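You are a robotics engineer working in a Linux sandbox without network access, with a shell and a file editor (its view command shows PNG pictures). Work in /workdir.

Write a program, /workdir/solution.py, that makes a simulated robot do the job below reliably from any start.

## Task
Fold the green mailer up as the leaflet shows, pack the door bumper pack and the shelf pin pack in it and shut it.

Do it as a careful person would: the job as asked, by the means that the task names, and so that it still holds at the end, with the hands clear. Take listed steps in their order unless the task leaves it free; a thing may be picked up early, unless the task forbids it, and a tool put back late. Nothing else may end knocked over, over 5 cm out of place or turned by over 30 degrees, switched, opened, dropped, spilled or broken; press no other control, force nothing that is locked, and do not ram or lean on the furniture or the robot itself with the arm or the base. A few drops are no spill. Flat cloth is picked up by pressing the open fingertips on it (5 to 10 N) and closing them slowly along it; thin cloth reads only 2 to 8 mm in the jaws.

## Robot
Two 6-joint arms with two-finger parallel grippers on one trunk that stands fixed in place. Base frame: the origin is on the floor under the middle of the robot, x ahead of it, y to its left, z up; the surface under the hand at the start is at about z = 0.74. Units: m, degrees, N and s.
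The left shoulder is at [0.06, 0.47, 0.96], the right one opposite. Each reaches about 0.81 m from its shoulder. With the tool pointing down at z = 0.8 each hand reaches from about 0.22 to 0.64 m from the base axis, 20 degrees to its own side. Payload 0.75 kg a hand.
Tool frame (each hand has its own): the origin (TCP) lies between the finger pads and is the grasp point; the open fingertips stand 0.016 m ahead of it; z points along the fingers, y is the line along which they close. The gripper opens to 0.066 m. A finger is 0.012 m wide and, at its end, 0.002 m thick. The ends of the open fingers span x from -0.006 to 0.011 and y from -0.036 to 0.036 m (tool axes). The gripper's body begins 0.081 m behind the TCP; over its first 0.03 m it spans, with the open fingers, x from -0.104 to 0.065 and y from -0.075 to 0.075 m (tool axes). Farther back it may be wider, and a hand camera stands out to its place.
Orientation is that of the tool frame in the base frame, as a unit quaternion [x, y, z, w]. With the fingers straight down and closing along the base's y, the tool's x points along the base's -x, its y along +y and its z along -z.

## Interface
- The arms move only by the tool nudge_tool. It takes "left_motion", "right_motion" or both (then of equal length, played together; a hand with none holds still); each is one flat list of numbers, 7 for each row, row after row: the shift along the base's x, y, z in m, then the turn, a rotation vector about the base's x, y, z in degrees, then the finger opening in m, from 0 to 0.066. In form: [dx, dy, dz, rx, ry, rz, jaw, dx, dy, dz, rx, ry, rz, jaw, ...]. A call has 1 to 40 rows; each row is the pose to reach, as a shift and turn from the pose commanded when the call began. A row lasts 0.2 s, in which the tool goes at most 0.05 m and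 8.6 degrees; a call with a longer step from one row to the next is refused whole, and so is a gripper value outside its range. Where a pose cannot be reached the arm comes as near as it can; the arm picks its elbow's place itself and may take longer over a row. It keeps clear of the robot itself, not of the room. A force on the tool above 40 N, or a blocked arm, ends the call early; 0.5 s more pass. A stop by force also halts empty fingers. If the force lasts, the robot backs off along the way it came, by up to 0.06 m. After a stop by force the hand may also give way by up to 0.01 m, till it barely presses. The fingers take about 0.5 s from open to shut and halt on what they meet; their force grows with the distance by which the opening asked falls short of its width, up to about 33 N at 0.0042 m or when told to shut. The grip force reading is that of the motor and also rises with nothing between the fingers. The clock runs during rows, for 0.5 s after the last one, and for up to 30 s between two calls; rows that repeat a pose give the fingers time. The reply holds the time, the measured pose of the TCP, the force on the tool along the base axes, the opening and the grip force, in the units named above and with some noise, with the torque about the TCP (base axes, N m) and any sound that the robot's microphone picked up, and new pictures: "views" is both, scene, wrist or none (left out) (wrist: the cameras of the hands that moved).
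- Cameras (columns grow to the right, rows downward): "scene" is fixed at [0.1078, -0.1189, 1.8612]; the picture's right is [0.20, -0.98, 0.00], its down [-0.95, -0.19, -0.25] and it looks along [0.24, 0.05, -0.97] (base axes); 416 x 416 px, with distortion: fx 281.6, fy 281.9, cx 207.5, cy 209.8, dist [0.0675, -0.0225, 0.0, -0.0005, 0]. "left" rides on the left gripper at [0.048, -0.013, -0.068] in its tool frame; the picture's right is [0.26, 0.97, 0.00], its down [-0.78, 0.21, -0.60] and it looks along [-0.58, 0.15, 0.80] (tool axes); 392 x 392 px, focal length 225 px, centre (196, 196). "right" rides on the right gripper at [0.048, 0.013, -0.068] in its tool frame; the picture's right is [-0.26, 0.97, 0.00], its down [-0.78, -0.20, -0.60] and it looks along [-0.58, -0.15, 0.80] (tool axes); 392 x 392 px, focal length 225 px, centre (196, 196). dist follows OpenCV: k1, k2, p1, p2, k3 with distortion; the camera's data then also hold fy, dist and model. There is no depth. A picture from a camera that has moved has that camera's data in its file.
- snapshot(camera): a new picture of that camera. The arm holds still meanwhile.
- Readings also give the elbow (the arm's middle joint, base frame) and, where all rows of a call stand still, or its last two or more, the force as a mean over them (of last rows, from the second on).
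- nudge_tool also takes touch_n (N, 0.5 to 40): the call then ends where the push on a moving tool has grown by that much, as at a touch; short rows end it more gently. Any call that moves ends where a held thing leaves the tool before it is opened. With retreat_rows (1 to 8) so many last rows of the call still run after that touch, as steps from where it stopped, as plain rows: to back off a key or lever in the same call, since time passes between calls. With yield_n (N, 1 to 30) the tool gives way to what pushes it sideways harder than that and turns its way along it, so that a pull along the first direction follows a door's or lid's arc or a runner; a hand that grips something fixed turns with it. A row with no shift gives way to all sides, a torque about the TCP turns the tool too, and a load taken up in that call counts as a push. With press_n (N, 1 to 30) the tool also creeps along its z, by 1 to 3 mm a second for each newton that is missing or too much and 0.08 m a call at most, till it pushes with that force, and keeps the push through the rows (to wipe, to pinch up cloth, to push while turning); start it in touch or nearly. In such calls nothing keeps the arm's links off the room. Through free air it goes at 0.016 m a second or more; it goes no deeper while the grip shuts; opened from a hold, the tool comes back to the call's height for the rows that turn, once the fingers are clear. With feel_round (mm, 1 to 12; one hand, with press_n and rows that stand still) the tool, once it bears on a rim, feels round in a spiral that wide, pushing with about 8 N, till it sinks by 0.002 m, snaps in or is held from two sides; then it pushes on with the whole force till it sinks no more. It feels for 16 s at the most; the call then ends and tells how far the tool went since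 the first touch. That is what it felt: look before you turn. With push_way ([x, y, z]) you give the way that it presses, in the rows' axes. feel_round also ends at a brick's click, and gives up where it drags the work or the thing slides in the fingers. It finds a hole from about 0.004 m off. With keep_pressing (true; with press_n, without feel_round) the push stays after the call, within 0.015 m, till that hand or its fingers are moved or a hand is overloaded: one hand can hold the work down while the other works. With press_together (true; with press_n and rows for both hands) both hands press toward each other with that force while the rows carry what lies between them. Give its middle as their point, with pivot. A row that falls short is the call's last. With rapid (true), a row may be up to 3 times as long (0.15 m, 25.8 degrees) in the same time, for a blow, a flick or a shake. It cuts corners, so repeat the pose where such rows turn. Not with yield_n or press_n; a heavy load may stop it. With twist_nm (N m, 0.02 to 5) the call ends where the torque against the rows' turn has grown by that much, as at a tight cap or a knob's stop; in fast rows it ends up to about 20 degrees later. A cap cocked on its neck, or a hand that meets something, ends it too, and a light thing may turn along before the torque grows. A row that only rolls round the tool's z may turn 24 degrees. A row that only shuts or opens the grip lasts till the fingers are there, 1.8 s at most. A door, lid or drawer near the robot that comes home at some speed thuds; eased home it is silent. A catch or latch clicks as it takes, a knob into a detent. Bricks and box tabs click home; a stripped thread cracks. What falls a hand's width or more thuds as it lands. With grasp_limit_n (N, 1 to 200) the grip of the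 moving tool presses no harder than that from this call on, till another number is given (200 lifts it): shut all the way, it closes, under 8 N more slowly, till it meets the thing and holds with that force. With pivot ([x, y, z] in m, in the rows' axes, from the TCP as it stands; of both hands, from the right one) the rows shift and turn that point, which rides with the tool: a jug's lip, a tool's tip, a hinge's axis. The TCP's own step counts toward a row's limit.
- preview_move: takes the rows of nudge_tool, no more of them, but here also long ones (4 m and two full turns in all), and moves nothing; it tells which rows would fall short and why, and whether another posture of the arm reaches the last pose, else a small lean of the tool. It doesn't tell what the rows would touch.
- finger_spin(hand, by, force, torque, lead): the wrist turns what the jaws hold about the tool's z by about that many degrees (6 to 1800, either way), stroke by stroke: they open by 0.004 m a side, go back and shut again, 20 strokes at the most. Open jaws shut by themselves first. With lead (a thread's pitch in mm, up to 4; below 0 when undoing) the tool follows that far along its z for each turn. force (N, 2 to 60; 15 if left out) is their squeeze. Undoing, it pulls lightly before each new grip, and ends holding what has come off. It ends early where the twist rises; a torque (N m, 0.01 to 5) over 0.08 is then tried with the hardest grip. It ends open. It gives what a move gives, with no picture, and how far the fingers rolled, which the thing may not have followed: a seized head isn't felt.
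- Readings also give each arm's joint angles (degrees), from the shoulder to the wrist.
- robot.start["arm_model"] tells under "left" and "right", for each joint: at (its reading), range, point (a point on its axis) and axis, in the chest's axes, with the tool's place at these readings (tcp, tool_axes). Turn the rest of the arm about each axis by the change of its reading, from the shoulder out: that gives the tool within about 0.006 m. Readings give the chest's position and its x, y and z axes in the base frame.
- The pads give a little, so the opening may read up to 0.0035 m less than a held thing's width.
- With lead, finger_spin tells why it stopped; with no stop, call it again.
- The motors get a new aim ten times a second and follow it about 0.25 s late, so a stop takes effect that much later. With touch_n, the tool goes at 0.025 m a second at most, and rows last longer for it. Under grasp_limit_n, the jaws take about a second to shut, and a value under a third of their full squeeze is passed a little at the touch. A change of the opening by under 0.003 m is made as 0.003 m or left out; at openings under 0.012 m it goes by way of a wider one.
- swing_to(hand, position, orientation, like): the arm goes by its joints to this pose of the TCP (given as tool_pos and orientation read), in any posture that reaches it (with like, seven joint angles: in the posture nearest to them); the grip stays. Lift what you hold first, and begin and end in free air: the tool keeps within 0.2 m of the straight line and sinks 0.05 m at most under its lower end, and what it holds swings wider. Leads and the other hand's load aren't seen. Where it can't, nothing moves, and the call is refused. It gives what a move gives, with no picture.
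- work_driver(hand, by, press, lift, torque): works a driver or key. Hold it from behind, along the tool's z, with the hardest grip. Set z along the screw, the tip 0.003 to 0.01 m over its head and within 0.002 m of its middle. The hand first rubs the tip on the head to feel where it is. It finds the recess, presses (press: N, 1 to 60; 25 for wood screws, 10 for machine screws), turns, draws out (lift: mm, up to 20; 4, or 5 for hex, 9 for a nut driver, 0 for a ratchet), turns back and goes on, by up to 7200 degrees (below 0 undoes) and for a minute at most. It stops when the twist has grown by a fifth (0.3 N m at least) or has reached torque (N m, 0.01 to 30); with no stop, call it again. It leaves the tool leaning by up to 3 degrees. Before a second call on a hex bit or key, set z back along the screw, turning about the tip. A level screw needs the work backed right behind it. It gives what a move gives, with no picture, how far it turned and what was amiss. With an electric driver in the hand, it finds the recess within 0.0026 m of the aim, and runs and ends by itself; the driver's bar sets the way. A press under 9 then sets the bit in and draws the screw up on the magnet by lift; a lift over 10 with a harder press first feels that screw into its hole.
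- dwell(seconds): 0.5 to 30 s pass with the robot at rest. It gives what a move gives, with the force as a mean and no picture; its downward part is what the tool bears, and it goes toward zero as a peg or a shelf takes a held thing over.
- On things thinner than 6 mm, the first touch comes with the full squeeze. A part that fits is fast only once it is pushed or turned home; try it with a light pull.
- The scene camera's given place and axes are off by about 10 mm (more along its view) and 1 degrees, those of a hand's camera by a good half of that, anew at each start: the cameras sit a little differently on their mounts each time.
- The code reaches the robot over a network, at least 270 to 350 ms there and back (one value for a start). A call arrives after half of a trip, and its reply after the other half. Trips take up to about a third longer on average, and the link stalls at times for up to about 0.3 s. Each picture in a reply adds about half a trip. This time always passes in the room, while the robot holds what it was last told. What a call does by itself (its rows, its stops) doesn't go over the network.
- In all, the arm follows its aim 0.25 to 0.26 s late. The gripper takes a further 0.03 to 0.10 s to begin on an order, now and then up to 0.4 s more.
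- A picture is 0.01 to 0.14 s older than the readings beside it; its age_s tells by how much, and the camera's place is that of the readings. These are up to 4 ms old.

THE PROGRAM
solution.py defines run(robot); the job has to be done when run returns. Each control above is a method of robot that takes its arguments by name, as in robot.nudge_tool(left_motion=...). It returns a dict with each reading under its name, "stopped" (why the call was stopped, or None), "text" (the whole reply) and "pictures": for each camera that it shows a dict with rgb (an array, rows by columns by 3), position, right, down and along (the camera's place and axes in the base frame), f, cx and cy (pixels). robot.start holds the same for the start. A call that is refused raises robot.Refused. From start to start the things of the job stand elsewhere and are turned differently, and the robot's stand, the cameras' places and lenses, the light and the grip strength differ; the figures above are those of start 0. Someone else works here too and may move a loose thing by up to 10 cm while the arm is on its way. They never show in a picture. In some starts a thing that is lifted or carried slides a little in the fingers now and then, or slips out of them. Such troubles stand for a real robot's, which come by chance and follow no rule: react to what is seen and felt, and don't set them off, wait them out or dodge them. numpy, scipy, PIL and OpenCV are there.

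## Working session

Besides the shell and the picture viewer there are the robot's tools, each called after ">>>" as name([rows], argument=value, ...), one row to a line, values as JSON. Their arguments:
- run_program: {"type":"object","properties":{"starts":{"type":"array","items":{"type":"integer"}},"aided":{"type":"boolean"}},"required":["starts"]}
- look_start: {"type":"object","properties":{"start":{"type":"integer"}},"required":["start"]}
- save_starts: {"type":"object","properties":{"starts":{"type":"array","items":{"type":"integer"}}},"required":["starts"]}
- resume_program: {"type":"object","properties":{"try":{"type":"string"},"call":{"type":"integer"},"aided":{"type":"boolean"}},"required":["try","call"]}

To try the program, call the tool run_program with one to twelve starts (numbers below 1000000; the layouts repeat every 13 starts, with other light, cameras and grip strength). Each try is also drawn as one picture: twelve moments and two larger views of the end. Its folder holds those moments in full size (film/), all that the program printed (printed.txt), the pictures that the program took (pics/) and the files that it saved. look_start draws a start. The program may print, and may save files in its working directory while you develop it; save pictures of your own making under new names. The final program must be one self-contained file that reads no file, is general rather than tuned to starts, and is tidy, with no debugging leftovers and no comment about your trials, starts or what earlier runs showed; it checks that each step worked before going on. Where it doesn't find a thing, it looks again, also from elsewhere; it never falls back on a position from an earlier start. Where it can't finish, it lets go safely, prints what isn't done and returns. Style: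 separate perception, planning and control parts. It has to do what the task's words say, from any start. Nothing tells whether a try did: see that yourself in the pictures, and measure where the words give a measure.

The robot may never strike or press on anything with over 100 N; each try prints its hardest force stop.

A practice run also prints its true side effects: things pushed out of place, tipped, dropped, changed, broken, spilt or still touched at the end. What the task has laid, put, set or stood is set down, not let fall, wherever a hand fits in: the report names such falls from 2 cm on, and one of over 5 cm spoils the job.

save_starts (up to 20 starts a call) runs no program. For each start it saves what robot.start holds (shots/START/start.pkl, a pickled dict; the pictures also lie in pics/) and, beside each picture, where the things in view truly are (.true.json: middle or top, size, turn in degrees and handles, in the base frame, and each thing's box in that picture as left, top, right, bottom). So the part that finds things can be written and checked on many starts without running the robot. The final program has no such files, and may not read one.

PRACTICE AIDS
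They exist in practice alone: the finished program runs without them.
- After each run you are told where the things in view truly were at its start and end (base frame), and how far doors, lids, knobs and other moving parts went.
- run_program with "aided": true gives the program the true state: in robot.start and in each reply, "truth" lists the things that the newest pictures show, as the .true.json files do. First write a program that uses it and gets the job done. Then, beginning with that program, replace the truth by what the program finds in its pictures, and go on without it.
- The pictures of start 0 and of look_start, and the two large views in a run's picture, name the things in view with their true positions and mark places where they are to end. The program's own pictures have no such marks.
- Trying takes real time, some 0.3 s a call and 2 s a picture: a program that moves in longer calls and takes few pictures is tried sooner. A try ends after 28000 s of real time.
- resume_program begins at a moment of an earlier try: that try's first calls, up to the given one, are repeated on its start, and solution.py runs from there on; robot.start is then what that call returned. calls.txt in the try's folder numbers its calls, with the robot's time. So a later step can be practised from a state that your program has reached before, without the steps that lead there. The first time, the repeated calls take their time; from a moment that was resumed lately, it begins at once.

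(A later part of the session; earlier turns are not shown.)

```bash
cd /workdir; cat src/f_ctl.py src/g_job.py
```

```text
# ======================================================================= control

class Servo:
    """Aims one soft arm: learns its joints' friction, its sag and the offset of its command."""

    GIVE = np.radians([0.58, 0.225, 0.19, 0.68, 0.42, 3.0]) / 1000

    def __init__(self, hand, reply):
        self.hand, self.calibration = hand, Calibration(hand)
        self.model = np.r_[np.radians([0.17, 0.72, 0.43, 0.25, 0.2, 0.2]), np.ones(6), np.zeros(6)]
        self.doubt = np.diag(np.r_[np.radians([0.05, 0.15, 0.1, 0.08, 0.05, 0.05]), np.full(6, 0.2),
                                   np.zeros(6)] ** 2)
        self.jaw = OPEN
        self.read(reply)
        self.restart()

    def read(self, reply):
        self.q = read_joints(reply, self.hand)
        self.force = np.array(reply[self.hand + '_wrist_force'])
        self.opening = 1000 * reply[self.hand + '_opening']

    def restart(self):
        """Starts afresh from the readings, with the command known only roughly."""
        self.aim, self.way, self.push = self.q, np.zeros(6), np.zeros(3)
        self.command = forward(self.hand, self.q - weight_sag(self.hand, self.q))
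        self.model[12:] = self.doubt[12:] = self.doubt[:, 12:] = 0
        self.doubt[12:, 12:] = np.diag(np.r_[8, 8, 10, np.radians([1.5] * 3)] ** 2)

    def now(self):
        return self.calibration.tip(self.q)

    def aimed(self):
        return self.calibration.tip(self.aim)

    def miss(self):
        return self.now()[0] - self.aimed()[0]

    def _drift(self, q, way):
        """Linear map from the model to how far the joints come to rest off their command."""
        tcp, axes = forward(self.hand, q)
        slope = jacobian(self.hand, q, tcp)
        slope[3:] = axes.T @ slope[3:]
        return np.c_[-np.diag(way), np.diag(weight_sag(self.hand, q)), np.linalg.inv(slope)]

    def row(self, q, way, push):
        """The command that brings the joints to q, moving that way and pushing so."""
        tcp, axes = forward(self.hand, q)
        load = self.GIVE * (push @ jacobian(self.hand, q, tcp + TCP_TO_TIP * axes[:, 2])[:3])
        tcp, axes = forward(self.hand, q + load - self._drift(q, way)[:, :12] @ self.model[:12])
        return tcp - self.model[12:15], axes @ turn(-self.model[15:])

    def rows(self, path):
        """Commands for a path of (joints, jaw, push). Each joint's friction is made up for, but not while the hand
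        pushes on the spot: there the joints would creep on."""
        way, mark, last, rows = self.way, self.aim, self.aim, []
        for q, jaw, push in path:
            moves = np.abs(q - mark) > np.radians(0.04)
            way, mark = np.where(moves, np.sign(q - mark), way), np.where(moves, q, mark)
            if push.any() and np.abs(q - last).max() < 1e-5:
                way = np.zeros(6)
            rows.append((self.row(q, way, push), q, way, jaw, push))
            last = q
        return rows

    def at_ease(self):
        """A row that stays in place with nothing added for friction, so that the arm does not creep on."""
        return self.row(self.aim, np.zeros(6), self.push), self.aim, np.zeros(6), self.jaw, self.push

    def learn(self, before):
        """Kalman update after a move through free air."""
        travel = np.abs(self.q - before)
        self.doubt[12:, 12:] += np.diag(np.r_[[1.0] * 3, np.radians([0.3] * 3)] ** 2) * min(travel.sum(), 1)
        slope = self._drift(self.q, self.way)
        noise = np.radians([0.11, 0.12, 0.15, 0.3, 0.15, 0.3]) + self.model[:6] * (travel < np.radians(0.08))
        gain = self.doubt @ slope.T @ np.linalg.inv(slope @ self.doubt @ slope.T + np.diag(noise ** 2))
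        self.model = self.model + gain @ (self.q - self.aim)
        self.doubt = self.doubt - gain @ slope @ self.doubt
        self.aim = self.q


class Hands:
    """Moves both hands along ways of goals."""

    def __init__(self, robot):
        self.robot, self.reply = robot, robot.start
        self.servo = {hand: Servo(hand, robot.start) for hand in HANDS}

    def __getitem__(self, hand):
        return self.servo[hand]

    def path(self, hand, goals, step, by_joints):
        """Cuts a way into rows of (joints, jaw, push)."""
        servo = self.servo[hand]
        (tip, axes), q, jaw, push, path = servo.aimed(), servo.aim, servo.jaw, servo.push, []
        for goal in goals:
            end = tip if goal.tip is None else goal.tip
            end_axes = axes if goal.axes is None else goal.axes
            end_push = push if goal.push is None else np.asarray(goal.push, float)
            jaw = jaw if goal.jaw is None else goal.jaw
            end_q, spin = servo.calibration.joints_for(end, end_axes), turn_between(axes, end_axes)
            if end_q is None:
                raise Trouble('the %s hand cannot reach %s' % (hand, np.round(end)))
            swing = np.abs(end_q - q) @ [1, 1, 1, 0.5, 1, 0.5] if by_joints else np.linalg.norm(spin)
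            count = max(1, int(np.ceil(max(np.linalg.norm(end - tip) / step, np.degrees(swing) / 5,
                                           np.linalg.norm(end_push - push) / 4) - 1e-6)))
            for share in np.arange(1, count + 1) / count:
                between = q + share * (end_q - q) if by_joints else servo.calibration.joints_for(
                    tip + share * (end - tip), turn(share * spin) @ axes)
                if between is None:
                    raise Trouble('the %s hand cannot get to %s' % (hand, np.round(end)))
                path.append((between, jaw, push + share * (end_push - push)))
            tip, axes, q, push = end, end_axes, end_q, end_push
        return path

    def move(self, ways, step=5.0, free=False, by_joints=False, **options):
        """Plays the ways (hand: goals). Moves through free air end gently and are learnt from."""
        paths = {hand: self.path(hand, goals, step, by_joints) for hand, goals in ways.items()}
        before = {hand: self.servo[hand].q for hand in paths}
        for hand, path in paths.items():
            if free:
                start, (end, jaw, push) = path[-2][0] if len(path) > 1 else self.servo[hand].aim, path[-1]
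                path[-1:] = [(end + share * (start - end), jaw, push) for share in (0.45, 0.15, 0)]
        rows = {hand: self.servo[hand].rows(path) for hand, path in paths.items()}
        length = max(map(len, rows.values()))
        for first in range(0, length, 40):
            last = min(first + 40, length)
            self._play({hand: [part[min(i, len(part) - 1)] for i in range(first, last)]
                        for hand, part in rows.items()}, options if last == length else {})
        for hand in paths if free else ():
            self.servo[hand].learn(before[hand])
        return self.reply

    def reachable(self, hand, goals):
        return all(self.servo[hand].calibration.joints_for(goal.tip, goal.axes) is not None for goal in goals)

    def travel(self, goals):
        """By the joints, through free air, to one goal for each hand."""
        self.move({hand: [goal] for hand, goal in goals.items()}, 30, free=True, by_joints=True)

    def withdraw(self, hands, way=60 * Z, **options):
        """Stops pushing and backs off."""
        self.move({hand: [Goal(push=0 * Z), Goal(self.servo[hand].aimed()[0] + way)] for hand in hands}, 20,
                  free=True, **options)

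    def approach(self, goals, above=100.0, gap=6.0):
        """Comes down to just over the goals."""
        self.travel({hand: goal.shifted(above * Z) for hand, goal in goals.items()})
        for height, step in ((gap + 18, 25), (gap, 7)):
            self.move({hand: [goal.shifted(height * Z)] for hand, goal in goals.items()}, step, free=True)

    def press(self, goals, force, above=100.0):
        self.approach(goals, above)
        self.move({hand: [goal, Goal(push=-force * Z)] for hand, goal in goals.items()}, 4)

    def insist(self, hand, times=2):
        """Where the card resists more or less than was reckoned, moves the aim on by what the hand falls short."""
        servo = self.servo[hand]
        goal = servo.aimed()[0]
        for _ in range(times):
            self.move({hand: [Goal(servo.aimed()[0] + 0.8 * (goal - servo.now()[0]))] + [Goal()] * 5})

    def settle(self, hands):
        self._play({hand: [self.servo[hand].at_ease()] for hand in hands}, {})

    def dwell(self, seconds):
        self.reply = self.robot.dwell(seconds=seconds)
        for servo in self.servo.values():
            servo.read(self.reply)

    def view(self, hand):
        return View(self.robot.snapshot(camera=hand)['pictures'][hand], hand, self.servo[hand].q)

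    def calibrations(self):
        return {hand: servo.calibration for hand, servo in self.servo.items()}

    def _play(self, rows, options):
        motions = {}
        for hand, part in rows.items():
            tcp, axes = self.servo[hand].command
            motions[hand + '_motion'] = [float(value) for (end, end_axes), _, _, jaw, _ in part for value in np.r_[
                (end - tcp) / 1000, np.degrees(turn_between(axes, end_axes)), jaw / 1000]]
        self.reply = self.robot.nudge_tool(**motions, **options)
        for hand, part in rows.items():
            servo = self.servo[hand]
            servo.command, servo.aim, servo.way, servo.jaw, servo.push = part[-1]
        for servo in self.servo.values():
            servo.read(self.reply)
        if self.reply['stopped'] or 'out of reach' in self.reply['text']:
            for servo in self.servo.values():
                servo.restart()
            raise Trouble('the move was cut short: %s' % (self.reply['stopped'] or 'out of reach'))


# ======================================================================= the job

class Job:
    def __init__(self, robot):
        self.hands, self.mailer, self.packs = Hands(robot), None, {}

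    def steps(self):
        return [('find the mailer', self.survey), ('clear the packs away', self.park_packs),
                ('bring the blank within reach', self.place_blank), ('fold the front wall', self.front_wall),
                ('fold the back wall', self.back_wall), ('fold the ears in', self.ears),
                ('fold the outer side walls', self.outer_walls), ('lock the right side wall', self.first_side),
                ('lock the left side wall', self.second_side)]

    # ------------------------------------------------------------------- looking

    def views_from(self, goals):
        self.hands.travel(goals)
        return [self.hands.view(hand) for hand in goals]

    def survey(self):
        """Looks at the flat blank from many sides, which also tells how arms and cameras truly stand."""
        hands = self.hands
        views = self.views_from({hand: Goal(np.array([340, 40, 990]) + 240 * outward(hand), DOWN, OPEN) for hand in HANDS})
        for poses in zip(*(SURVEY[hand] for hand in HANDS)):
            views += self.views_from({hand: Goal(*hands[hand].calibration.tip(np.radians(q))) for hand, q in zip(HANDS, poses)})
        rough = find_blank(views, hands.calibrations())
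        if rough is None:
            raise Trouble('the mailer is not to be seen')
        calibrations, self.mailer, self.scatter, _ = calibrate(views[2:], rough)
        for hand in HANDS:
            hands[hand].calibration = calibrations[hand]
        self.packs = {name: find_pack(name, views, calibrations) for name in Pack.SIZES}

    def look(self, *unknown, drift=4.0):
        """Both hands go up and see how the mailer lies."""
        views = self.views_from({hand: overview(self.mailer, hand) for hand in HANDS})
        self.mailer, _ = track(views, self.hands.calibrations(), self.mailer, unknown, drift)

    def glance(self, hand, *unknown):
        """A look with that hand's camera from where it is."""
        self.mailer, _ = track([self.hands.view(hand)], self.hands.calibrations(), self.mailer, unknown)

    def seek_pack(self, hand):
        """Looks closely at the hand's pack; where it is not at its last place, searches that side of the table."""
        name = PACK_OF[hand]
        last = [self.packs[name].foot] if self.packs[name] else []
        for spot in last + [np.array([x, 0, TABLE]) + y * outward(hand) for y in (330, 460, 180) for x in (350, 520)]:
            pack = None
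            for distance in (300,) * (not last or spot is not last[0]) + (210,):
                toward = Z + 0.25 * unit((SHOULDER[hand] - spot) * (1, 1, 0))
                pack = find_pack(name, self.views_from({hand: viewing(hand, spot, toward, distance)}), self.hands.calibrations())
                if pack is None:
                    break
                spot = pack.foot
            if pack:
                self.packs[name] = pack
                return pack
        raise Trouble('the %s is not to be seen' % name)

    # ------------------------------------------------------------------- the packs

    def pick_up(self, hand):
        """Takes the hand's pack by its long sides."""
        hands = self.hands
        for _ in range(4):
            pack = self.seek_pack(hand)
            grasp = next((goal for goal in pack_grasps(pack, hand) if hands.reachable(hand, [goal])), None)
            if grasp is None:
                raise Trouble('the %s is out of reach' % pack.name)
            hands.approach({hand: grasp}, 70, 18)
            hands.move({hand: [grasp]}, 6, free=True)
            hands.move({hand: [Goal(jaw=0)] + [Goal()] * 5}, grasp_limit_n=10)
            if abs(hands[hand].opening - pack.size[1] + 1) < 4:
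                return grasp
            hands.move({hand: [Goal(jaw=OPEN), Goal(), Goal()]})
            hands.withdraw([hand], 90 * Z)
        raise Trouble('the %s cannot be taken' % PACK_OF[hand])

    def park_packs(self):
        hands = self.hands
        self.look()
        for hand in HANDS:
            name, place = PACK_OF[hand], np.r_[PARKING[hand], TABLE]
            pack = self.packs[name] or self.seek_pack(hand)
            if ((pack.corners() - place) @ outward(hand)).min() > -65:
                continue
            grasp = self.pick_up(hand)
            hands.move({hand: [Goal(grasp.tip + 12 * Z), Goal(place + 16 * Z, DOWN)]}, 15)
            hands.move({hand: [Goal(place + 4 * Z), Goal(), Goal(jaw=OPEN), Goal(), Goal()]}, 5)
            hands.withdraw([hand], 120 * Z, grasp_limit_n=200)
            self.packs[name] = Pack(name, *PARKING[hand], 0)

    # ------------------------------------------------------------------- folding

    def drag(self, place, camera_side):
        """Slides the mailer to that place under two fingertips."""
        hands = self.hands
        for _ in range(4):
            mailer = self.mailer
            if np.hypot(mailer.x - place[0], mailer.y - place[1]) < 9 and abs(wrap(mailer.yaw - place[2])) < 3:
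                return
            ways = {hand: drag_way(drag_route(mailer, place), hand, camera_side) for hand in HANDS}
            hands.press({hand: way[0] for hand, way in ways.items()}, 8)
            hands.move(ways, 15)
            hands.move({hand: [way[-1].shifted(-hands[hand].miss() * (1, 1, 0))] for hand, way in ways.items()})
            hands.withdraw(HANDS, 100 * Z)
            self.mailer = mailer.placed(*place)
            self.look(drift=20)
        raise Trouble('the mailer does not slide into place')

    def place_blank(self):
        self.look()
        self.drag(WALL_PLACE, -X)

    def scoop(self, hand, holder, *flap):
        """With the other hand holding the card in line, raises a flap's edge off the table."""
        hands = self.hands
        hands.press({OTHER[hand]: holding(self.mailer, *holder)}, HOLD_FORCE)
        hands.approach({hand: Scoop(self.mailer, *flap).start()}, 90, 20)
        for _ in range(7):
            self.glance(hand, {flap[0]: (0, 10, 20)})
            scoop = Scoop(self.mailer, *flap)
            if scoop.gap > 7:
                return scoop
            hands.move({hand: [scoop.start().shifted(5 * Z)]}, 7, free=True)
            hands.move({hand: [scoop.start(), Goal(push=-3 * Z), Goal()]}, 2)
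            hands.move({hand: scoop.engage(), OTHER[hand]: [Goal(push=6 * scoop.flap.out - HOLD_FORCE * Z)]}, 1.5)
            hands.move({hand: scoop.lift()}, 14)
            hands.move({OTHER[hand]: [Goal(push=-HOLD_FORCE * Z)]})
            self.mailer = self.mailer.folded({flap[0]: 15})
        raise Trouble('the %s does not come off the table' % flap[0])

    def front_wall(self):
        hands = self.hands
        scoop = self.scoop('right', FRONT_HOLD, 'front', 30, self.mailer.right)
        way = [scoop.bending(scoop.flap.bent(angle), angle, min(angle / 2.5, 16), jaw=np.interp(angle, [70, 110], [OPEN, 32]))
               for angle in range(10, 153, 7)]
        hands.move({'right': scoop.under(SCOOP_LEAN) + way}, 7)
        hands.insist('right')
        hands.dwell(5)
        self.note('held', 'right')
        hands.move({'right': [Goal(way[-4].tip), Goal(way[12].tip, push=0 * Z), Goal(way[12].tip + 12 * scoop.flap.out)]}, 10)
        hands.withdraw(HANDS, 80 * Z)
        self.mailer = self.mailer.folded({'front': 88})
        self.look({'front': range(0, 100, 10)})

    def back_wall(self):
        hands = self.hands
        self.drag(BOX_PLACE, -X)
        scoop = self.scoop('left', LID_HOLD, 'left wing', 198, -self.mailer.back)
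        hands.move({'left': scoop.under(40) + [scoop.bending(scoop.flap.bent(8), 20, 14, 45)] + wing_entry(self.mailer, 'left')}, 6)
        self.note('pinched', 'left')
        hands.withdraw(['right'], 30 * Z)
        hands.press({'right': holding(self.mailer, *CRANK_HOLD)}, HOLD_FORCE, 75)
        mailer = self.mailer
        hands.move({'left': [crank(mailer, 'left', *row) for row in between(CRANK, 5)]}, 8)
        hands.insist('left', 1)
        self.note('118', 'left', ('left', 'right'))
        hands.withdraw(['right'], mailer.way(30, -20, 110))
        hands.travel({'right': overview(mailer, 'right').shifted(mailer.way(70, -30))})
        self.note('alone', 'left', ('left', 'right'))
        hands.move({'left': [crank(mailer, 'left', *row) for row in between([CRANK[-1], (153, -64, 0, 24)], 9)]}, 8)
        hands.insist('left')
        hands.dwell(5)
        self.note('held', 'left', ('left', 'right'))
        rest = (88, -33, 0, 20)
        hands.move({'left': [wing_pinch(mailer, 'left', *row, push=share * hands['left'].push)
                             for *row, share in between([(153, -64, 0, 24, 1), (125, -48, 0, 24, 0.6), (*rest, 0)], 7)]}, 10)
        self.note('rest', 'left', ('left', 'right'))
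        hands.move({'left': [Goal(jaw=40), Goal(), Goal(), wing_pinch(mailer, 'left', *rest, depth=85)]}, 15)
        hands.withdraw(['left'], 80 * Z)
        self.mailer = mailer.folded({'back': 88, 'lid': -33, 'left wing': 3})
        self.look({'back': range(0, 100, 10), 'lid': range(-45, 20, 15)}, drift=10)
        if min(self.mailer['front'], self.mailer['back']) < 80:
            raise Trouble('walls')

    def ears(self):
        hands = self.hands
        for hand in HANDS:
            hands.press({OTHER[hand]: holding(self.mailer, *ASIDE[OTHER[hand]])}, HOLD_FORCE)
            for wall in ('front', 'back'):
                way = ear_way(self.mailer, hand, wall, 155)
                hands.approach({hand: way[0]}, 90)
                hands.move({hand: way}, 9)
                hands.dwell(6)
                self.note('held', hand, (hand, OTHER[hand]))
                hands.move({hand: [Goal(goal.tip, push=0 * Z) for goal in way[-3:7:-2]]}, 15)
                hands.withdraw([hand], 70 * Z)
                self.mailer = self.mailer.folded({'%s %s ear' % (hand, wall): 88})
            hands.withdraw([OTHER[hand]], 90 * Z)
            self.look(*({'%s %s ear' % (hand, wall): range(0, 120, 12)} for wall in ('front', 'back')))

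    def outer_walls(self):
        hands = self.hands
        for hand in HANDS:
            scoop = self.scoop(hand, ASIDE[OTHER[hand]], hand + ' inner', 0, -self.mailer.back)
            way = [scoop.bending(side_folded(self.mailer, hand, outer, over).frame(hand + ' inner'), over / 2, depth, lean)
                   for outer, over, depth, lean in between([(0, 0, 4, 36), (8, 12, 20, 36), (30, 24, 20, 30), (55, 40, 20, 24), (82, 60, 20, 24)], 5)]
            hands.move({hand: scoop.under(36) + way}, 9)
            hands.dwell(3)
            self.note('held', hand, (hand, OTHER[hand]))
            hands.move({hand: [Goal(way[-4].tip), Goal(way[11].tip, push=0 * Z), Goal(way[10].tip + 25 * scoop.flap.out)]}, 15)
            hands.withdraw(HANDS, 100 * Z)
            self.mailer = side_folded(self.mailer, hand, 42, 24)
            self.look({hand + ' outer': range(0, 70, 10), hand + ' inner': range(-10, 50, 15)})

    def hold_walls(self, hand):
        """Draws the front and back walls upright by the top edges of the hand's two ears."""
        hands = self.hands
        tilted = lambda: ear_hold(self.mailer, hand, 90, self.mailer['back'], 14)
        on_front = lambda angle: tilted().shifted(ear_top(self.mailer, hand, 'front', angle) - ear_top(self.mailer, hand, 'front', 90))
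        hands.approach({hand: on_front(self.mailer['front'])}, 70, 14)
        self.glance(hand, *({'%s %s ear' % (hand, wall): ()} for wall in ('front', 'back')))
        front, back = self.mailer['front'], self.mailer['back']
        hands.move({hand: [on_front(front).shifted(4 * Z)]}, 5, free=True)
        hands.move({hand: [Goal(on_front(angle).tip, push=-force * Z) for angle, force in between([(front - 3, 1), (90, 6)], 11)]}, 4)
        self.note('front', hand, (hand, OTHER[hand]))
        hands.move({hand: [ear_hold(self.mailer, hand, *row) for row in
                           between([(90, back, 14, 6), (90, back, 0, 8)], 4) + between([(90, back, 0, 8), (92, 92, 0, 20)], 12)]}, 4)
        hands.settle([hand])
        self.note('both', hand, (hand, OTHER[hand]))
        self.mailer = self.mailer.folded({'front': 91, 'back': 91})

    def lock_side(self, hand):
        hands = self.hands
        outer, over = self.mailer[hand + ' outer'], self.mailer[hand + ' top'] + self.mailer[hand + ' inner']
        hands.approach({hand: straddle(self.mailer, hand, outer - 6, over - 6, 45, 28, 56)}, 70, 10)
        self.glance(hand, {'front': (60, 90)}, {'back': (55, 90)})
        mailer = self.mailer
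        for stages in ([(outer - 6, over - 6, 45, 28, 56), (78, 62, 45, 28, 56), (90, 90, 43, 28, 58)],):
            hands.move({hand: [straddle(mailer, hand, *row) for row in between(stages, 7)]}, 8)
        self.note('up', hand, (hand, OTHER[hand]))
        for stages in ([(90, 90, 43, 28), (90, 135, 44, 12)], [(90, 135, 44, 12), (90, 172, 45, 0)]):
            hands.move({hand: [straddle(mailer, hand, *row) for row in between(stages, 10)]}, 8)
            self.note('over', hand, (hand, OTHER[hand]))
        hands.move({hand: [straddle(mailer, hand, 90, 180, 45, 0), Goal(jaw=0)] + [Goal()] * 6}, 8, grasp_limit_n=20)
        self.note('squeezed', hand, (hand, OTHER[hand]))
        hands.move({hand: [Goal(jaw=30), Goal(), Goal()]}, grasp_limit_n=200)
        self.note('open', hand, (hand, OTHER[hand]))
        hands.withdraw([hand], 90 * Z)
        hands.withdraw([OTHER[hand]], 90 * Z)
        self.mailer = side_folded(mailer, hand, 90, 180)
        self.look({'front': (60, 86)}, {'back': (55, 86)}, {hand + ' outer': (55, 90), hand + ' inner': (0, 45, 90)})

    def first_side(self):
        self.hold_walls('left')
        self.lock_side('right')

    def second_side(self):
        self.hands.press({'right': holding(self.mailer, 24, 6, 0.26, -0.22, 128)}, HOLD_FORCE)
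        self.lock_side('left')
```

```bash
cd /workdir; cat dev/build.py dev/h.py dev/dry.py dev/out.sh dev/chk.py dev/hold.py dev/pics.py dev/ev.py dev/tr.py
```

```text
# build.py FIRST LAST [run folder with checkpoint] [true] [x=extra.py]
import sys,glob,pickle,zlib,base64
a=sys.argv[1:]; first,last=int(a[0]),int(a[1]); run=next((x for x in a[2:] if x[0].isdigit()),None); ck=None
if run:
    run=glob.glob('/workdir/runs/%s*'%run)[0]; raw=pickle.load(open(run+'/ck.pkl','rb'))[next((x for x in a[2:] if x[0]=='c' and x[1:].isdigit()),first)]; ck=base64.b64encode(zlib.compress(raw)).decode(); print('resume',run.split('/')[-1],'call',pickle.loads(raw)['n'])
src=''.join(open(f).read() for f in sorted(glob.glob('/workdir/src/[a-g]_*.py')))
ex=''.join(open(x[2:]).read() for x in a if x.startswith('x='))
open('/workdir/solution.py','w').write(src+'\nFIRST, LAST, TRUE_EYES, CHECKPOINT = %r\n'%((first,last,'true' in a,ck),)+open('/workdir/dev/h.py').read()+ex)

# ---- development harness
import pickle as _pk, builtins as _bi, traceback as _tb, base64 as _b64, zlib as _zl
np.set_printoptions(precision=1, suppress=True, linewidth=200)
TN = lambda n: n + ' wall' if n.split()[-1] in ('front', 'back', 'outer', 'inner') else n.replace('tuck', 'tuck flap').replace('top', 'wall top').replace('wing', 'lid wing')
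AB = lambda n: ''.join(w[0] for w in n.split()) if ' ' in n else n
_out, _log, _T, _ck = [], [], {}, {}
def print(*a, **k): _out.append(' '.join(str(x) for x in a))
def _truth(r): return {t['name'].replace('green mailer ', ''): t for t in r.get('truth') or []}
def _fmt(m, names=CREASES): return '@%.0f %.0f %.1f ' % (m.x, m.y, m.yaw) + ' '.join('%s=%.0f' % (AB(n), m[n]) for n in names if abs(m[n]) > 1.5)
class _Spy:
    def __init__(s, robot):
        s._r = robot; s.start = robot.start; s.Refused = robot.Refused; s.n = 0; s.dry = getattr(robot, 'dry', None) is True; s.fresh = {}
        _log.append(('start', {}, robot.start, 0)); _T.update(_truth(robot.start))
    def __getattr__(s, n):
        f = getattr(s._r, n)
        def g(**kw):
            if n != 'snapshot' and '_job' in globals() and not s.dry: _ck['c%d' % s.n] = _pk.dumps(_save(_job))
            r = f(**kw); s.n += 1; _log.append((n, kw, r, s.n)); T = _truth(r); _T.update(T); s.fresh.update(T)
            for w in ('click', 'thud', 'crack', 'tear', 'snap', 'crunch'):
                if n != 'snapshot' and w in r.get('text', ''): i = r['text'].index(w); print('   sound', s.n, r['text'][max(i - 25, 0):i + 30].replace('\n', ' ')); break
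            return r
        return g
def _true_mailer(m, T):
    if 'green mailer' not in _T: return m
    t = _T['green mailer']; m = m.placed(1e3 * t['centre'][0], 1e3 * t['centre'][1], t['yaw']).folded({n: T[TN(n)]['now'] for n in CREASES if TN(n) in T})
    ks = [n for n in ('front', 'back', 'left outer', 'right outer') if TN(n) in T]
    if ks: m = m.placed(*least_squares(lambda p: np.r_[np.concatenate([m.placed(*p).frame(n).origin[:2] - 1e3 * np.array(T[TN(n)]['pivot'][:2]) for n in ks]), p[0] - m.x, p[1] - m.y, p[2] - m.yaw], [m.x, m.y, m.yaw]).x)
    a, b = getattr(_job, 'gauge', ((0, 0, 0), (0, 0, 0))); p = about(Z, b[2] - a[2])[:2, :2] @ (m.x - a[0], m.y - a[1])
    return m.placed(p[0] + b[0], p[1] + b[1], m.yaw + b[2] - a[2])
def _note(s, tag, hand=None, cams=None):
    r = s.hands.robot
    if r.dry: return
    r.fresh = {}
    for c in cams or ([hand] if hand else ['scene']): r.snapshot(camera=c)
    m = _true_mailer(s.mailer, r.fresh) if _T else s.mailer; M = np.array([m.right, m.back, Z]); tilt = r.fresh.get('green mailer', {}).get('tilt')
    print(r.n, tag, _fmt(m, [n for n in CREASES if TN(n) in r.fresh]), 'TILT%d' % tilt if tilt else '', *([] if hand is None else ['| miss', M @ s.hands[hand].miss(), 'F', M @ s.hands[hand].force, 'op %.1f' % s.hands[hand].opening]))
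Job.note = _note
_track = track; _looks = []
def track(views, cals, mailer, *a, **k):
    r = _job.hands.robot
    if r.dry: return mailer, dict.fromkeys(CREASES, 1.0)
    _looks.append(dict(n=r.n, nv=len(views), m=(mailer.x, mailer.y, mailer.yaw, mailer.angles), a=a, k=k, cal={h: c.values for h, c in cals.items()}, q=[v.q for v in views]))
    if _T:
        t = _true_mailer(mailer, _T); _looks[-1]['true'] = (t.x, t.y, t.yaw, t.angles)
    if TRUE_EYES and _T:
        print(r.n, 'TRUE', _fmt(t)); return t, dict.fromkeys(CREASES, 1.0)
    m, d = _track(views, cals, mailer, *a, **k)
    if _T: print(r.n, 'SEEN', _fmt(m), '| err %.1f %.1f %.1f' % (m.x - t.x, m.y - t.y, m.yaw - t.yaw), ' '.join('%s%+.0f' % (AB(n), m[n] - t[n]) for n in CREASES if abs(m[n] - t[n]) > 3))
    else: print(r.n, 'SEEN', _fmt(m))
    return m, d
def _save(j):
    S = {h: {**j.hands[h].__dict__, 'calibration': j.hands[h].calibration.values} for h in HANDS}; m = j.mailer
    return dict(n=j.hands.robot.n, S=S, m=m and (m.x, m.y, m.yaw, m.angles), P={k: p and (*p.foot[:2], p.yaw, p.foot[2]) for k, p in j.packs.items()}, T=dict(_T),
                X={k: v for k, v in j.__dict__.items() if k not in ('hands', 'mailer', 'packs')})
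def _load(j, c):
    for h in HANDS: j.hands[h].__dict__.update(c['S'][h]); j.hands[h].calibration = Calibration(h, c['S'][h]['calibration'])
    j.mailer = c['m'] and Mailer(*c['m']); j.packs = {k: p and Pack(k, *p) for k, p in c['P'].items()}; j.hands.robot.n = c['n']; _T.update(c['T']); j.__dict__.update(c['X'])
def run(robot):
    global _job
    spy = _Spy(robot); c = CHECKPOINT and _pk.loads(_zl.decompress(_b64.b64decode(CHECKPOINT)))
    if c and 'left_tool_pos' not in spy.start:
        spy.start = dict(spy.start)
        for h in HANDS: spy.start.update({h + '_joint angles': np.insert(np.degrees(c['S'][h]['q']), 2, 0), h + '_tool_pos': forward(h, c['S'][h]['q'])[0] / 1e3, h + '_wrist_force': [0, 0, 0], h + '_opening': 0})
    try:
        j = _job = Job(spy)
        if c: _load(j, c)
        if spy.dry: robot.attach(j)
        steps = j.steps(); i = FIRST
        for i, (name, step) in list(enumerate(steps))[FIRST:LAST + 1]:
            _ck[i] = _pk.dumps(_save(j)); print('== step', i, name, 'call', spy.n, 't %.0f' % j.hands.reply.get('time', 0))
            step()
            if i == 0 and _T and not spy.dry: t = _true_mailer(j.mailer, _truth(spy.start)); j.gauge = (t.x, t.y, t.yaw), (j.mailer.x, j.mailer.y, j.mailer.yaw)
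            if i == 0 and not spy.dry: print('cal', *[j.hands[h].calibration.values for h in HANDS], 'scatter', j.scatter, _fmt(j.mailer), [(p.foot[:2], round(p.yaw)) for p in j.packs.values() if p])
        _ck[i + 1] = _pk.dumps(_save(j)); print('== end call', spy.n, 't %.0f' % j.hands.reply.get('time', 0))
    except BaseException:
        t = _tb.format_exc(); print(t[-700:]); _bi.print(t[-300:])
    finally:
        if not spy.dry:
            _pk.dump(_log, open('log.pkl', 'wb')); _pk.dump(_ck, open('ck.pkl', 'wb')); _pk.dump(_looks, open('looks.pkl', 'wb')); open('out.txt', 'w').write('\n'.join(_out) + '\n')
# dry run: a robot with play that checks the rows and the clearances; eyes return what is expected
import sys,pickle,numpy as np
from scipy.spatial import cKDTree
from scipy.spatial.transform import Rotation as Rot
g={}; exec(compile(open('/workdir/solution.py').read(),'solution.py','exec'),g)
c={}; exec(open('/workdir/dev/chk.py').read(),c); H=('left','right'); N=int(sys.argv[1]) if len(sys.argv)>1 else 4
SK={}
def skin(h,jaw):
    k=(h,round(jaw/4)*4)
    if k not in SK:
        out,names=[],[]
        for n,b in c['hand_parts'](h,k[1]).items():
            m=7 if n in('rail','body','d405','fing+','fing-') else 3; t=np.linspace(0,1,m); e=sum((x.ravel()%1==0)*1 for x in np.meshgrid(t,t,t)); P=c['_samp'](b,m)[e>=2]; out.append(P); names+=[n.strip('+-')]*len(P)
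        SK[k]=np.vstack(out),np.array(names)
    return SK[k]
class Fake:
    class Refused(Exception): pass
    dry=True
    def __init__(s,n):
        s.start=pickle.load(open(f'/workdir/shots/{n}/start.pkl','rb')); s.r=dict(s.start); s.n=0
    def attach(s,j):
        s.goal={}; pl=j.hands._play
        def play(rows,o): s.rows=rows; pl(rows,o)
        j.hands._play=play
        s.j=j; s.q={h:j.hands[h].q for h in H}; s.p={}; s.R={}; s.jaw={h:j.hands[h].jaw for h in H}
        for h in H: s.p[h],s.R[h]=j.hands[h].command; s.put(h)
        s.off={h:j.hands[h].model[12:].copy() for h in H}
    def put(s,h):
        q=s.q[h]; p,R=g['forward'](h,q); s.r[h+'_tool_pos']=list(p/1e3); s.r[h+'_joint angles']=list(np.insert(np.degrees(q),2,0)); s.r[h+'_opening']=s.jaw[h]/1e3
    def check(s,W):
        P={}; m=s.j.mailer; m=getattr(s.j,'shape',None) or m
        def w(k,d,lim):
            if d<lim: W[k]=min(W.get(k,99),d)
        for h in H:
            tip,R=s.j.hands[h].calibration.tip(s.goal[h]); S,nm=skin(h,s.jaw[h]); A=P[h]=S@R.T+tip; hi=~np.isin(nm,['tip','fing'])
            w(h[0]+'/table',A[hi,2].min()-740,10); w(h[0]+'/PLATE',np.hypot(np.maximum(A[:,0]-160,0),np.maximum(A[:,2]-830,0)).min(),24)
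            z=A[:,1]<-40
            if z.any(): w(h[0]+'/LEAFLET',(520+.5*(A[z,2]-740)-A[z,0]).min(),0)
            w(h[0]+'/elbow',np.degrees(s.q[h][2]),28); w(h[0]+'/roll',180-np.degrees(np.abs(s.q[h][[3,5]]).max()),20)
            if m is not None and A[:,2].min()<1010:
                for n in g['PANELS']:
                    if n=='base' or m.corners(n)[:,2].max()<748: continue
                    d=c['pdist'](m,n,A); i=np.where(hi,d-6,d).argmin(); w('%s.%s/%s'%(h[0],nm[i],g['AB'](n)),d[i],10 if hi[i] else 3)
        w('HANDS',cKDTree(P['left']).query(P['right'],distance_upper_bound=60)[0].min(),30)
    def nudge_tool(s,**kw):
        s.r=dict(s.r); s.n+=1; D=np.radians([.17,.72,.43,.25,.2,.2]); M={h:np.array(kw[h+'_motion']).reshape(-1,7) for h in H if h+'_motion' in kw}; W={}; end={}
        for h,m in M.items():
            mm=np.r_[np.zeros((1,7)),m]; assert np.linalg.norm(np.diff(mm[:,:3],axis=0),axis=1).max()<=.05; assert 0<=m[:,6].min() and m[:,6].max()<=.066
            rr=Rot.from_rotvec(mm[:,3:6],degrees=True); a=np.degrees((rr[1:]*rr[:-1].inv()).magnitude()).max(); assert a<=8.6,a
        for i in range(len(m)):
            for h,m in M.items():
                p=s.p[h]+1e3*m[i,:3]; R=Rot.from_rotvec(m[i,3:6],degrees=True).as_matrix()@s.R[h]; end[h]=p,R
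                q=g['inverse'](h,p+s.off[h][:3],R@g['turn'](s.off[h][3:]),s.q[h]); q=q+g['weight_sag'](h,q); sv=s.j.hands[h]
                s.q[h]=np.clip(s.q[h],q-D,q+D); s.jaw[h]=1e3*m[i,6]
            for h in H: s.goal[h]=s.rows[h][i][1] if h in M else s.j.hands[h].aim
            if i%2==0 or i==len(m)-1: s.check(W)
        for h in M:
            s.p[h],s.R[h]=end[h]; s.put(h)
            if s.jaw[h]==0 and kw.get('grasp_limit_n',200)<200: s.held=h
            if s.jaw[h]>0 and getattr(s,'held',0)==h: s.held=None
            if getattr(s,'held',0)==h: s.r[h+'_opening']=(44 if h=='left' else 49)/1e3
        if W and set(W)!=getattr(s,'W',0):
            s.W=set(W)
            import traceback; fr=[f for f in traceback.extract_stack() if f.filename=='solution.py' and (hasattr(g['Job'],f.name) or f.name=='_exp')]
            g['print']('  ',s.n,'>'.join(f.name for f in fr),fr[-1].line[:50] if fr[-1].line else '','::',' '.join('%s %.0f'%kv for kv in W.items()))
        s.r['time']+=.2*len(m)+.9; s.r['text']=''; s.r['stopped']=None
        return s.r
    def snapshot(s,camera): return s.start
    def dwell(s,seconds): s.r['time']+=seconds; return s.r
f=Fake(N); T={t['name']:t for t in __import__('json').load(open(f'/workdir/shots/{N}/pics/000_scene.true.json'))} if 0 else None
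g['View']=lambda *a:None
g['find_blank']=lambda *a:g['Mailer'](*c['TP'][N])
g['calibrate']=lambda v,m:({h:g['Calibration'](h) for h in H},m,0,0)
g['find_pack']=lambda name,*a,**k:f.j.packs.get(name) or g['Pack'](name,*((400,-295,30) if name[0]=='d' else (365,353,100)))
def fake_track(views,cals,m,unknown=(),drift=4):
    for grp in unknown:
        m=m.folded({n:(10 if n.split()[-1] in('top','inner') else 20) for n in grp if abs(m[n])<1 and n not in ('back','lid') and 'outer' not in n})
    return m,dict.fromkeys(g['CREASES'],1.)
g['track']=fake_track
g['run'](f); print('\n'.join(l[-420:] if 'File' in l else l[:210] for l in g['_out'])); print('dry',f.n,'calls',round(f.r['time']),'s')
cd /workdir; N=${1:-$(ls runs | tail -1 | cut -c1-3)}; for r in runs/${N}*; do echo $r; grep -v '^cal' $r/out.txt | cut -c1-${2:-200} | tr -s ' '; done
# offline clearance checker and wire-frame drawing
import glob
for f in sorted(glob.glob('/workdir/src/[a-f]_*.py')): exec(compile(open(f).read(), f, 'exec'))
np.set_printoptions(precision=1, suppress=True, linewidth=200)
def _box(x0,x1,y0,y1,z0,z1): return np.array([[x,y,z] for z in (z0,z1) for x,y in ((x0,y0),(x1,y0),(x1,y1),(x0,y1))],float)
def hand_parts(hand,jaw):
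    P={}
    for s,n in ((1,'+'),(-1,'-')):
        j=jaw/2
        def sec(z):
            t=-z/68; return [[x,s*y,z] for x,y in ((-6-26*t,j+4*t),(6+16*t,j+4*t),(6+16*t,j+2+24*t),(-6-26*t,j+2+24*t))]
        P['tip'+n]=np.array(sec(0)+sec(-15)); P['fing'+n]=np.array(sec(-15)+sec(-68)); P['carr'+n]=_box(-25,15,s*(j+4),s*(j+24),-68,-97)
    y=13*SIDE[hand]
    P['rail']=_box(-30,12,-76,76,-97,-121); P['cam']=_box(30,62,y-13,y+13,-86,-111); P['d405']=_box(-104,-30,-21,21,-111,-156); P['body']=_box(-35,28,-32,32,-121,-235)
    return P
def _samp(b,n=7):
    t=np.linspace(0,1,n); a,c,d=[g.ravel()[:,None] for g in np.meshgrid(t,t,t)]
    f=lambda q:(q[0]*(1-a)+q[1]*a)*(1-c)+(q[3]*(1-a)+q[2]*a)*c
    return f(b[:4])*(1-d)+f(b[4:])*d
def cloud(hand,g,jaw=None):
    jaw=g.jaw if g.jaw is not None else jaw or 0
    return {k:_samp(b,11 if k in('rail','body','d405') else 7)@g.axes.T+g.tip for k,b in hand_parts(hand,jaw).items()}
def pdist(m,name,P):
    f=m.frame(name); o=PANELS[name].outline; d=P-f.origin; q=np.c_[d@f.out,d@f.along]; w=d@f.normal
    a=o; b=np.roll(o,-1,0); e=b-a; t=np.clip(((q[:,None]-a)*e).sum(2)/(e*e).sum(1),0,1); ed=np.linalg.norm(q[:,None]-a-t[...,None]*e,axis=2).min(1)
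    with np.errstate(all='ignore'):
        ins=(((a[:,1]>q[:,1:])!=(b[:,1]>q[:,1:]))&(q[:,:1]<a[:,0]+(q[:,1:]-a[:,1])*e[:,0]/e[:,1])).sum(1)%2==1
    return np.hypot(np.where(ins,0,ed),w)-1.5
def clear(m,hand,g,other=None,lim=10,jaw=None,tag='',skip=()):
    C=cloud(hand,g,jaw); out=[]
    for k,P in C.items():
        for n in PANELS:
            if n in skip or (k.startswith('tip') and n=='base'): continue
            d=pdist(m,n,P).min()
            if d<lim and not k.startswith('tip') and not (k.startswith('fing') and d>3): out.append('%s/%s %.0f'%(k,n,d))
        if not k.startswith(('tip','fing')) and P[:,2].min()-740<lim+3: out.append('%s/table %.0f'%(k,P[:,2].min()-740))
        d=np.hypot(np.maximum(P[:,0]-160,0),np.maximum(P[:,2]-830,0)).min()
        if d<26: out.append('%s/PLATE %.0f'%(k,d))
        z=(P[:,1]<-40)&(P[:,0]>520+.5*(P[:,2]-740))
        if z.any(): out.append(k+'/LEAFLET')
    if other is not None:
        from scipy.spatial import cKDTree
        O=cloud(OTHER[hand],other); T=cKDTree(np.vstack(list(O.values()))); d,k=min((T.query(P)[0].min(),k) for k,P in C.items())
        if d<45: out.append('%s/OTHER %.0f'%(k,d))
    q=inverse(hand,g.tip-16*g.axes[:,2],g.axes); reach=np.linalg.norm(g.tip-215.4*g.axes[:,2]-SHOULDER[hand])
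    ok=q is not None and (q>JOINT_LOW).all() and (q<JOINT_HIGH).all()
    print(tag,hand[0],'r%.0f'%reach,'' if ok else 'UNREACHABLE',None if q is None else np.degrees(q).round().astype(int),'; '.join(out))
def draw(items,path='v/d.png',s=.9,cols=2):
    """items: (mailer,{hand:goal}); each gets a view from the front and one from the left side"""
    ims=[]
    for m,hs in items:
        row=[]
        for ax in (np.array([m.right,-Z]),np.array([m.back,-Z]),np.array([m.right,-m.back])):
            W,H=int(480*s),int(330*s); im=np.full((H,W,3),255,'u1'); c=m.at(0,30 if ax[0]@m.back>.5 or ax[1]@Z==0 else 0,140)
            pr=lambda P:np.round((P-c)@ax.T*s+[W/2,H/2]).astype('i4')
            for n in PANELS: cv2.polylines(im,[pr(m.corners(n))],True,(0,150,0),1,cv2.LINE_AA)
            for h,g in hs.items():
                for b in hand_parts(h,g.jaw or 0).values(): cv2.polylines(im,[cv2.convexHull(pr(b@g.axes.T+g.tip))],True,(200,0,0) if h=='left' else (0,0,200),1,cv2.LINE_AA)
            row.append(im)
        ims.append(np.hstack(row))
    cv2.imwrite(path,np.vstack(ims))
import pickle,time
TP=pickle.load(open('/workdir/dev/truepose.pkl','rb'))
def logviews(run):
    """[(call number, hand, View, truth)] of a run's log"""
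    L=pickle.load(open(run+'/log.pkl','rb')); out=[]; q={}
    for i,(n,kw,r) in enumerate(L):
        for h in HANDS:
            if h+'_tool_pos' in r: q[h]=read_joints(r,h)
        for h,p in (r.get('pictures') or {}).items():
            if h in HANDS:
                v=View(p,h,q[h]); v.rgb=p['rgb']; v.call=i; v.truth=r.get('truth'); out.append(v)
    return out
def overlay(v,cam,m):
    c=np.zeros((784,784,2),'u1'); paint_mailer(c,cam,m); c=c[::2,::2]; e=cv2.morphologyEx(c,cv2.MORPH_GRADIENT,square(2)).max(2)>0
    im=v.rgb[...,::-1].copy(); im[v.clear<.5]//=2; im[e]=(255,0,255); return im[::-1,::-1]
def sheet(ims,cols=4,sc=.85,path='v/m.png'):
    ims=list(ims)
    while len(ims)%cols: ims.append(np.zeros_like(ims[0]))
    cv2.imwrite(path,cv2.resize(np.vstack([np.hstack(ims[r:r+cols]) for r in range(0,len(ims),cols)]),None,fx=sc,fy=sc,interpolation=cv2.INTER_AREA))
exec(open('dev/chk.py').read())
from scipy.spatial import cKDTree
from scipy.optimize import differential_evolution
def panel_points(m,skip=('base',)):
    out=[]
    for n in PANELS:
        if n in skip: continue
        o=PANELS[n].outline; g=np.mgrid[o[:,0].min():o[:,0].max():4,o[:,1].min():o[:,1].max():4].reshape(2,-1).T
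        g=g[[cv2.pointPolygonTest(o.astype('f4'),tuple(map(float,p)),False)>=0 for p in g]]
        e=np.vstack([np.linspace(a,b,int(np.linalg.norm(b-a)/3)+2) for a,b in zip(o,np.roll(o,-1,0))]); g=np.r_[g,e]; f=m.frame(n)
        out.append(f.origin+g[:,:1]*f.out+g[:,1:]*f.along)
    return np.vstack(out)
def skin(hand,jaw):
    out=[]
    for k,b in hand_parts(hand,jaw).items():
        n=9 if k in('rail','body','d405','fing+','fing-') else 4; t=np.linspace(0,1,n); e=sum((g.ravel()%1==0)*1 for g in np.meshgrid(t,t,t)); out.append(_samp(b,n)[e>=2 if n==9 else e>=1])
    return np.vstack(out)
def search(tag,hand,states,goals,bounds,want=(0,0),wt=.05,make=None):
    m=states[0]; A=cKDTree(np.vstack([panel_points(k) for k in states])); B=cKDTree(np.vstack([np.vstack(list(cloud(OTHER[hand],g).values())) for g in goals])); P0=skin(hand,0); hi=P0[:,2]<-60
    def parts(x):
        g=(make or holding)(m,*x); P=P0@g.axes.T+g.tip; q=inverse(hand,g.tip-16*g.axes[:,2],g.axes)
        if q is None: return [-50]
        return [A.query(P,distance_upper_bound=30)[0].min()-1.5,B.query(P,distance_upper_bound=70)[0].min()-22,P[hi,2].min()-746,np.hypot(np.maximum(P[:,0]-160,0),np.maximum(P[:,2]-830,0)).min()-25,np.degrees(min((q-JOINT_LOW).min(),(JOINT_HIGH-q).min(),(q[2]-.55)))-4,np.maximum(P[:,1]+40,520+.5*(P[:,2]-740)-P[:,0]).min()+8]
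    r=differential_evolution(lambda x:-min(min(parts(x)),18)+wt*np.hypot(x[0]-want[0],x[1]-want[1])+3*np.hypot(x[2],x[3]),bounds,popsize=12,maxiter=30,seed=1,polish=False)
    x=np.round(r.x,2); print(tag,hand,'(%.0f, %.0f, %.2f, %.2f, %.0f)'%tuple(x),'card/other/table/plate/joint/leaflet',np.minimum(parts(x),99)); return (make or holding)(m,*x)
BD=lambda u0,u1,v0,v1:[(u0,u1),(v0,v1),(-.8,.8),(-.6,.6),(-180,180)]
# pics.py RUN n[:cam] ... [s=scale] [c=cols] [z=half width of the crop round the fingertips]
import sys
exec(open('/workdir/dev/chk.py').read())
run=glob.glob('/workdir/runs/%s*'%sys.argv[1])[0]; L=pickle.load(open(run+'/log.pkl','rb')); o=dict(a.split('=') for a in sys.argv[2:] if '=' in a); ims=[]
for a in sys.argv[2:]:
    if '=' in a: continue
    for n,kw,r,i in L:
        if i==int(a):
            for h,p in r['pictures'].items():
                im=p['rgb'][...,::-1]; im=im if h=='scene' else im[::-1,::-1]; z=int(o.get('z',0))
                if h=='scene': im=im[110:290,110:290] if 'full' not in o else im
                elif z: im=im[196-z:196+z,196-z:196+z]
                im=cv2.resize(im,(392,392),interpolation=cv2.INTER_CUBIC); cv2.putText(im,'%d %s'%(i,h),(3,14),0,.5,(0,0,255),1); ims.append(im)
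sheet(ims,int(o.get('c',min(4,len(ims)))),float(o.get('s',.8)))
# ev.py RUN [look numbers]: track() offline against the truth, with overlays in v/m.png
import sys
exec(open('/workdir/dev/chk.py').read())
AB = lambda n: ''.join(w[0] for w in n.split()) if ' ' in n else n
def looks(run):
    run=glob.glob('/workdir/runs/%s*'%run)[0]; L=pickle.load(open(run+'/log.pkl','rb')); out=[]
    for k in pickle.load(open(run+'/looks.pkl','rb')):
        pics=[(h,p) for n,kw,r,i in L if i<=k['n'] and n=='snapshot' for h,p in r['pictures'].items() if h in HANDS][-k['nv']:]
        k['views']=[View(p,h,q) for (h,p),q in zip(pics,k['q'])]
        for v,(h,p) in zip(k['views'],pics): v.rgb=p['rgb']
        k['cals']={h:Calibration(h,v) for h,v in k['cal'].items()}; out.append(k)
    return out
if __name__=='__main__':
    ims=[]; K=looks(sys.argv[1])
    for k in [K[int(i)] for i in sys.argv[2:]] or K:
        t0=time.time(); m,d=track(k['views'],k['cals'],Mailer(*k['m']),*k['a'],**k['k']); t=Mailer(*k.get('true',k['m']))
        print(k['n'],'%.1fs'%(time.time()-t0),'err %.1f %.1f %.1f'%(m.x-t.x,m.y-t.y,m.yaw-t.yaw),' '.join('%s=%.0f(%.0f~%.1f)'%(AB(n),m[n],t[n],d[n]) for n in d))
        ims+=[overlay(v,v.camera(k['cals'][v.hand]),m) for v in k['views']]
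    sheet(ims[-8:],4 if len(ims)>2 else 2,.8 if len(ims)>2 else 1.3)
# tr.py RUN hand from to : true tip and force after each call, in the mailer frame
import sys
exec(open('/workdir/dev/chk.py').read())
run=glob.glob('/workdir/runs/%s*'%sys.argv[1])[0]; L=pickle.load(open(run+'/log.pkl','rb')); K=pickle.load(open(run+'/looks.pkl','rb')); CK=pickle.load(open(run+'/ck.pkl','rb'))
a,b=int(sys.argv[3]),int(sys.argv[4]); k=min(K,key=lambda k:abs(k['n']-a)); m=Mailer(*k.get('true',k['m'])); M=np.array([m.right,m.back,Z])
for n,kw,r,i in L:
    if a<=i<=b and n!='snapshot':
        o=[i,n[:5],len(next(iter(kw.values())))//7 if n=='nudge_tool' else '']
        for h in ([sys.argv[2]] if sys.argv[2] in HANDS else HANDS):
            c=Calibration(h,k['cal'][h]); t,R=c.tip(read_joints(r,h)); o+=[h[0],M@(t-m.at()),'F',M@r[h+'_wrist_force'],'op %.1f'%(1e3*r[h+'_opening'])]
            if 'c%d'%i in CK: S=pickle.loads(CK['c%d'%i])['S'][h]; o+=['aim',M@(c.tip(S['aim'])[0]-m.at())]
        print(' '.join(' '.join(map(str,o)).split()))
```

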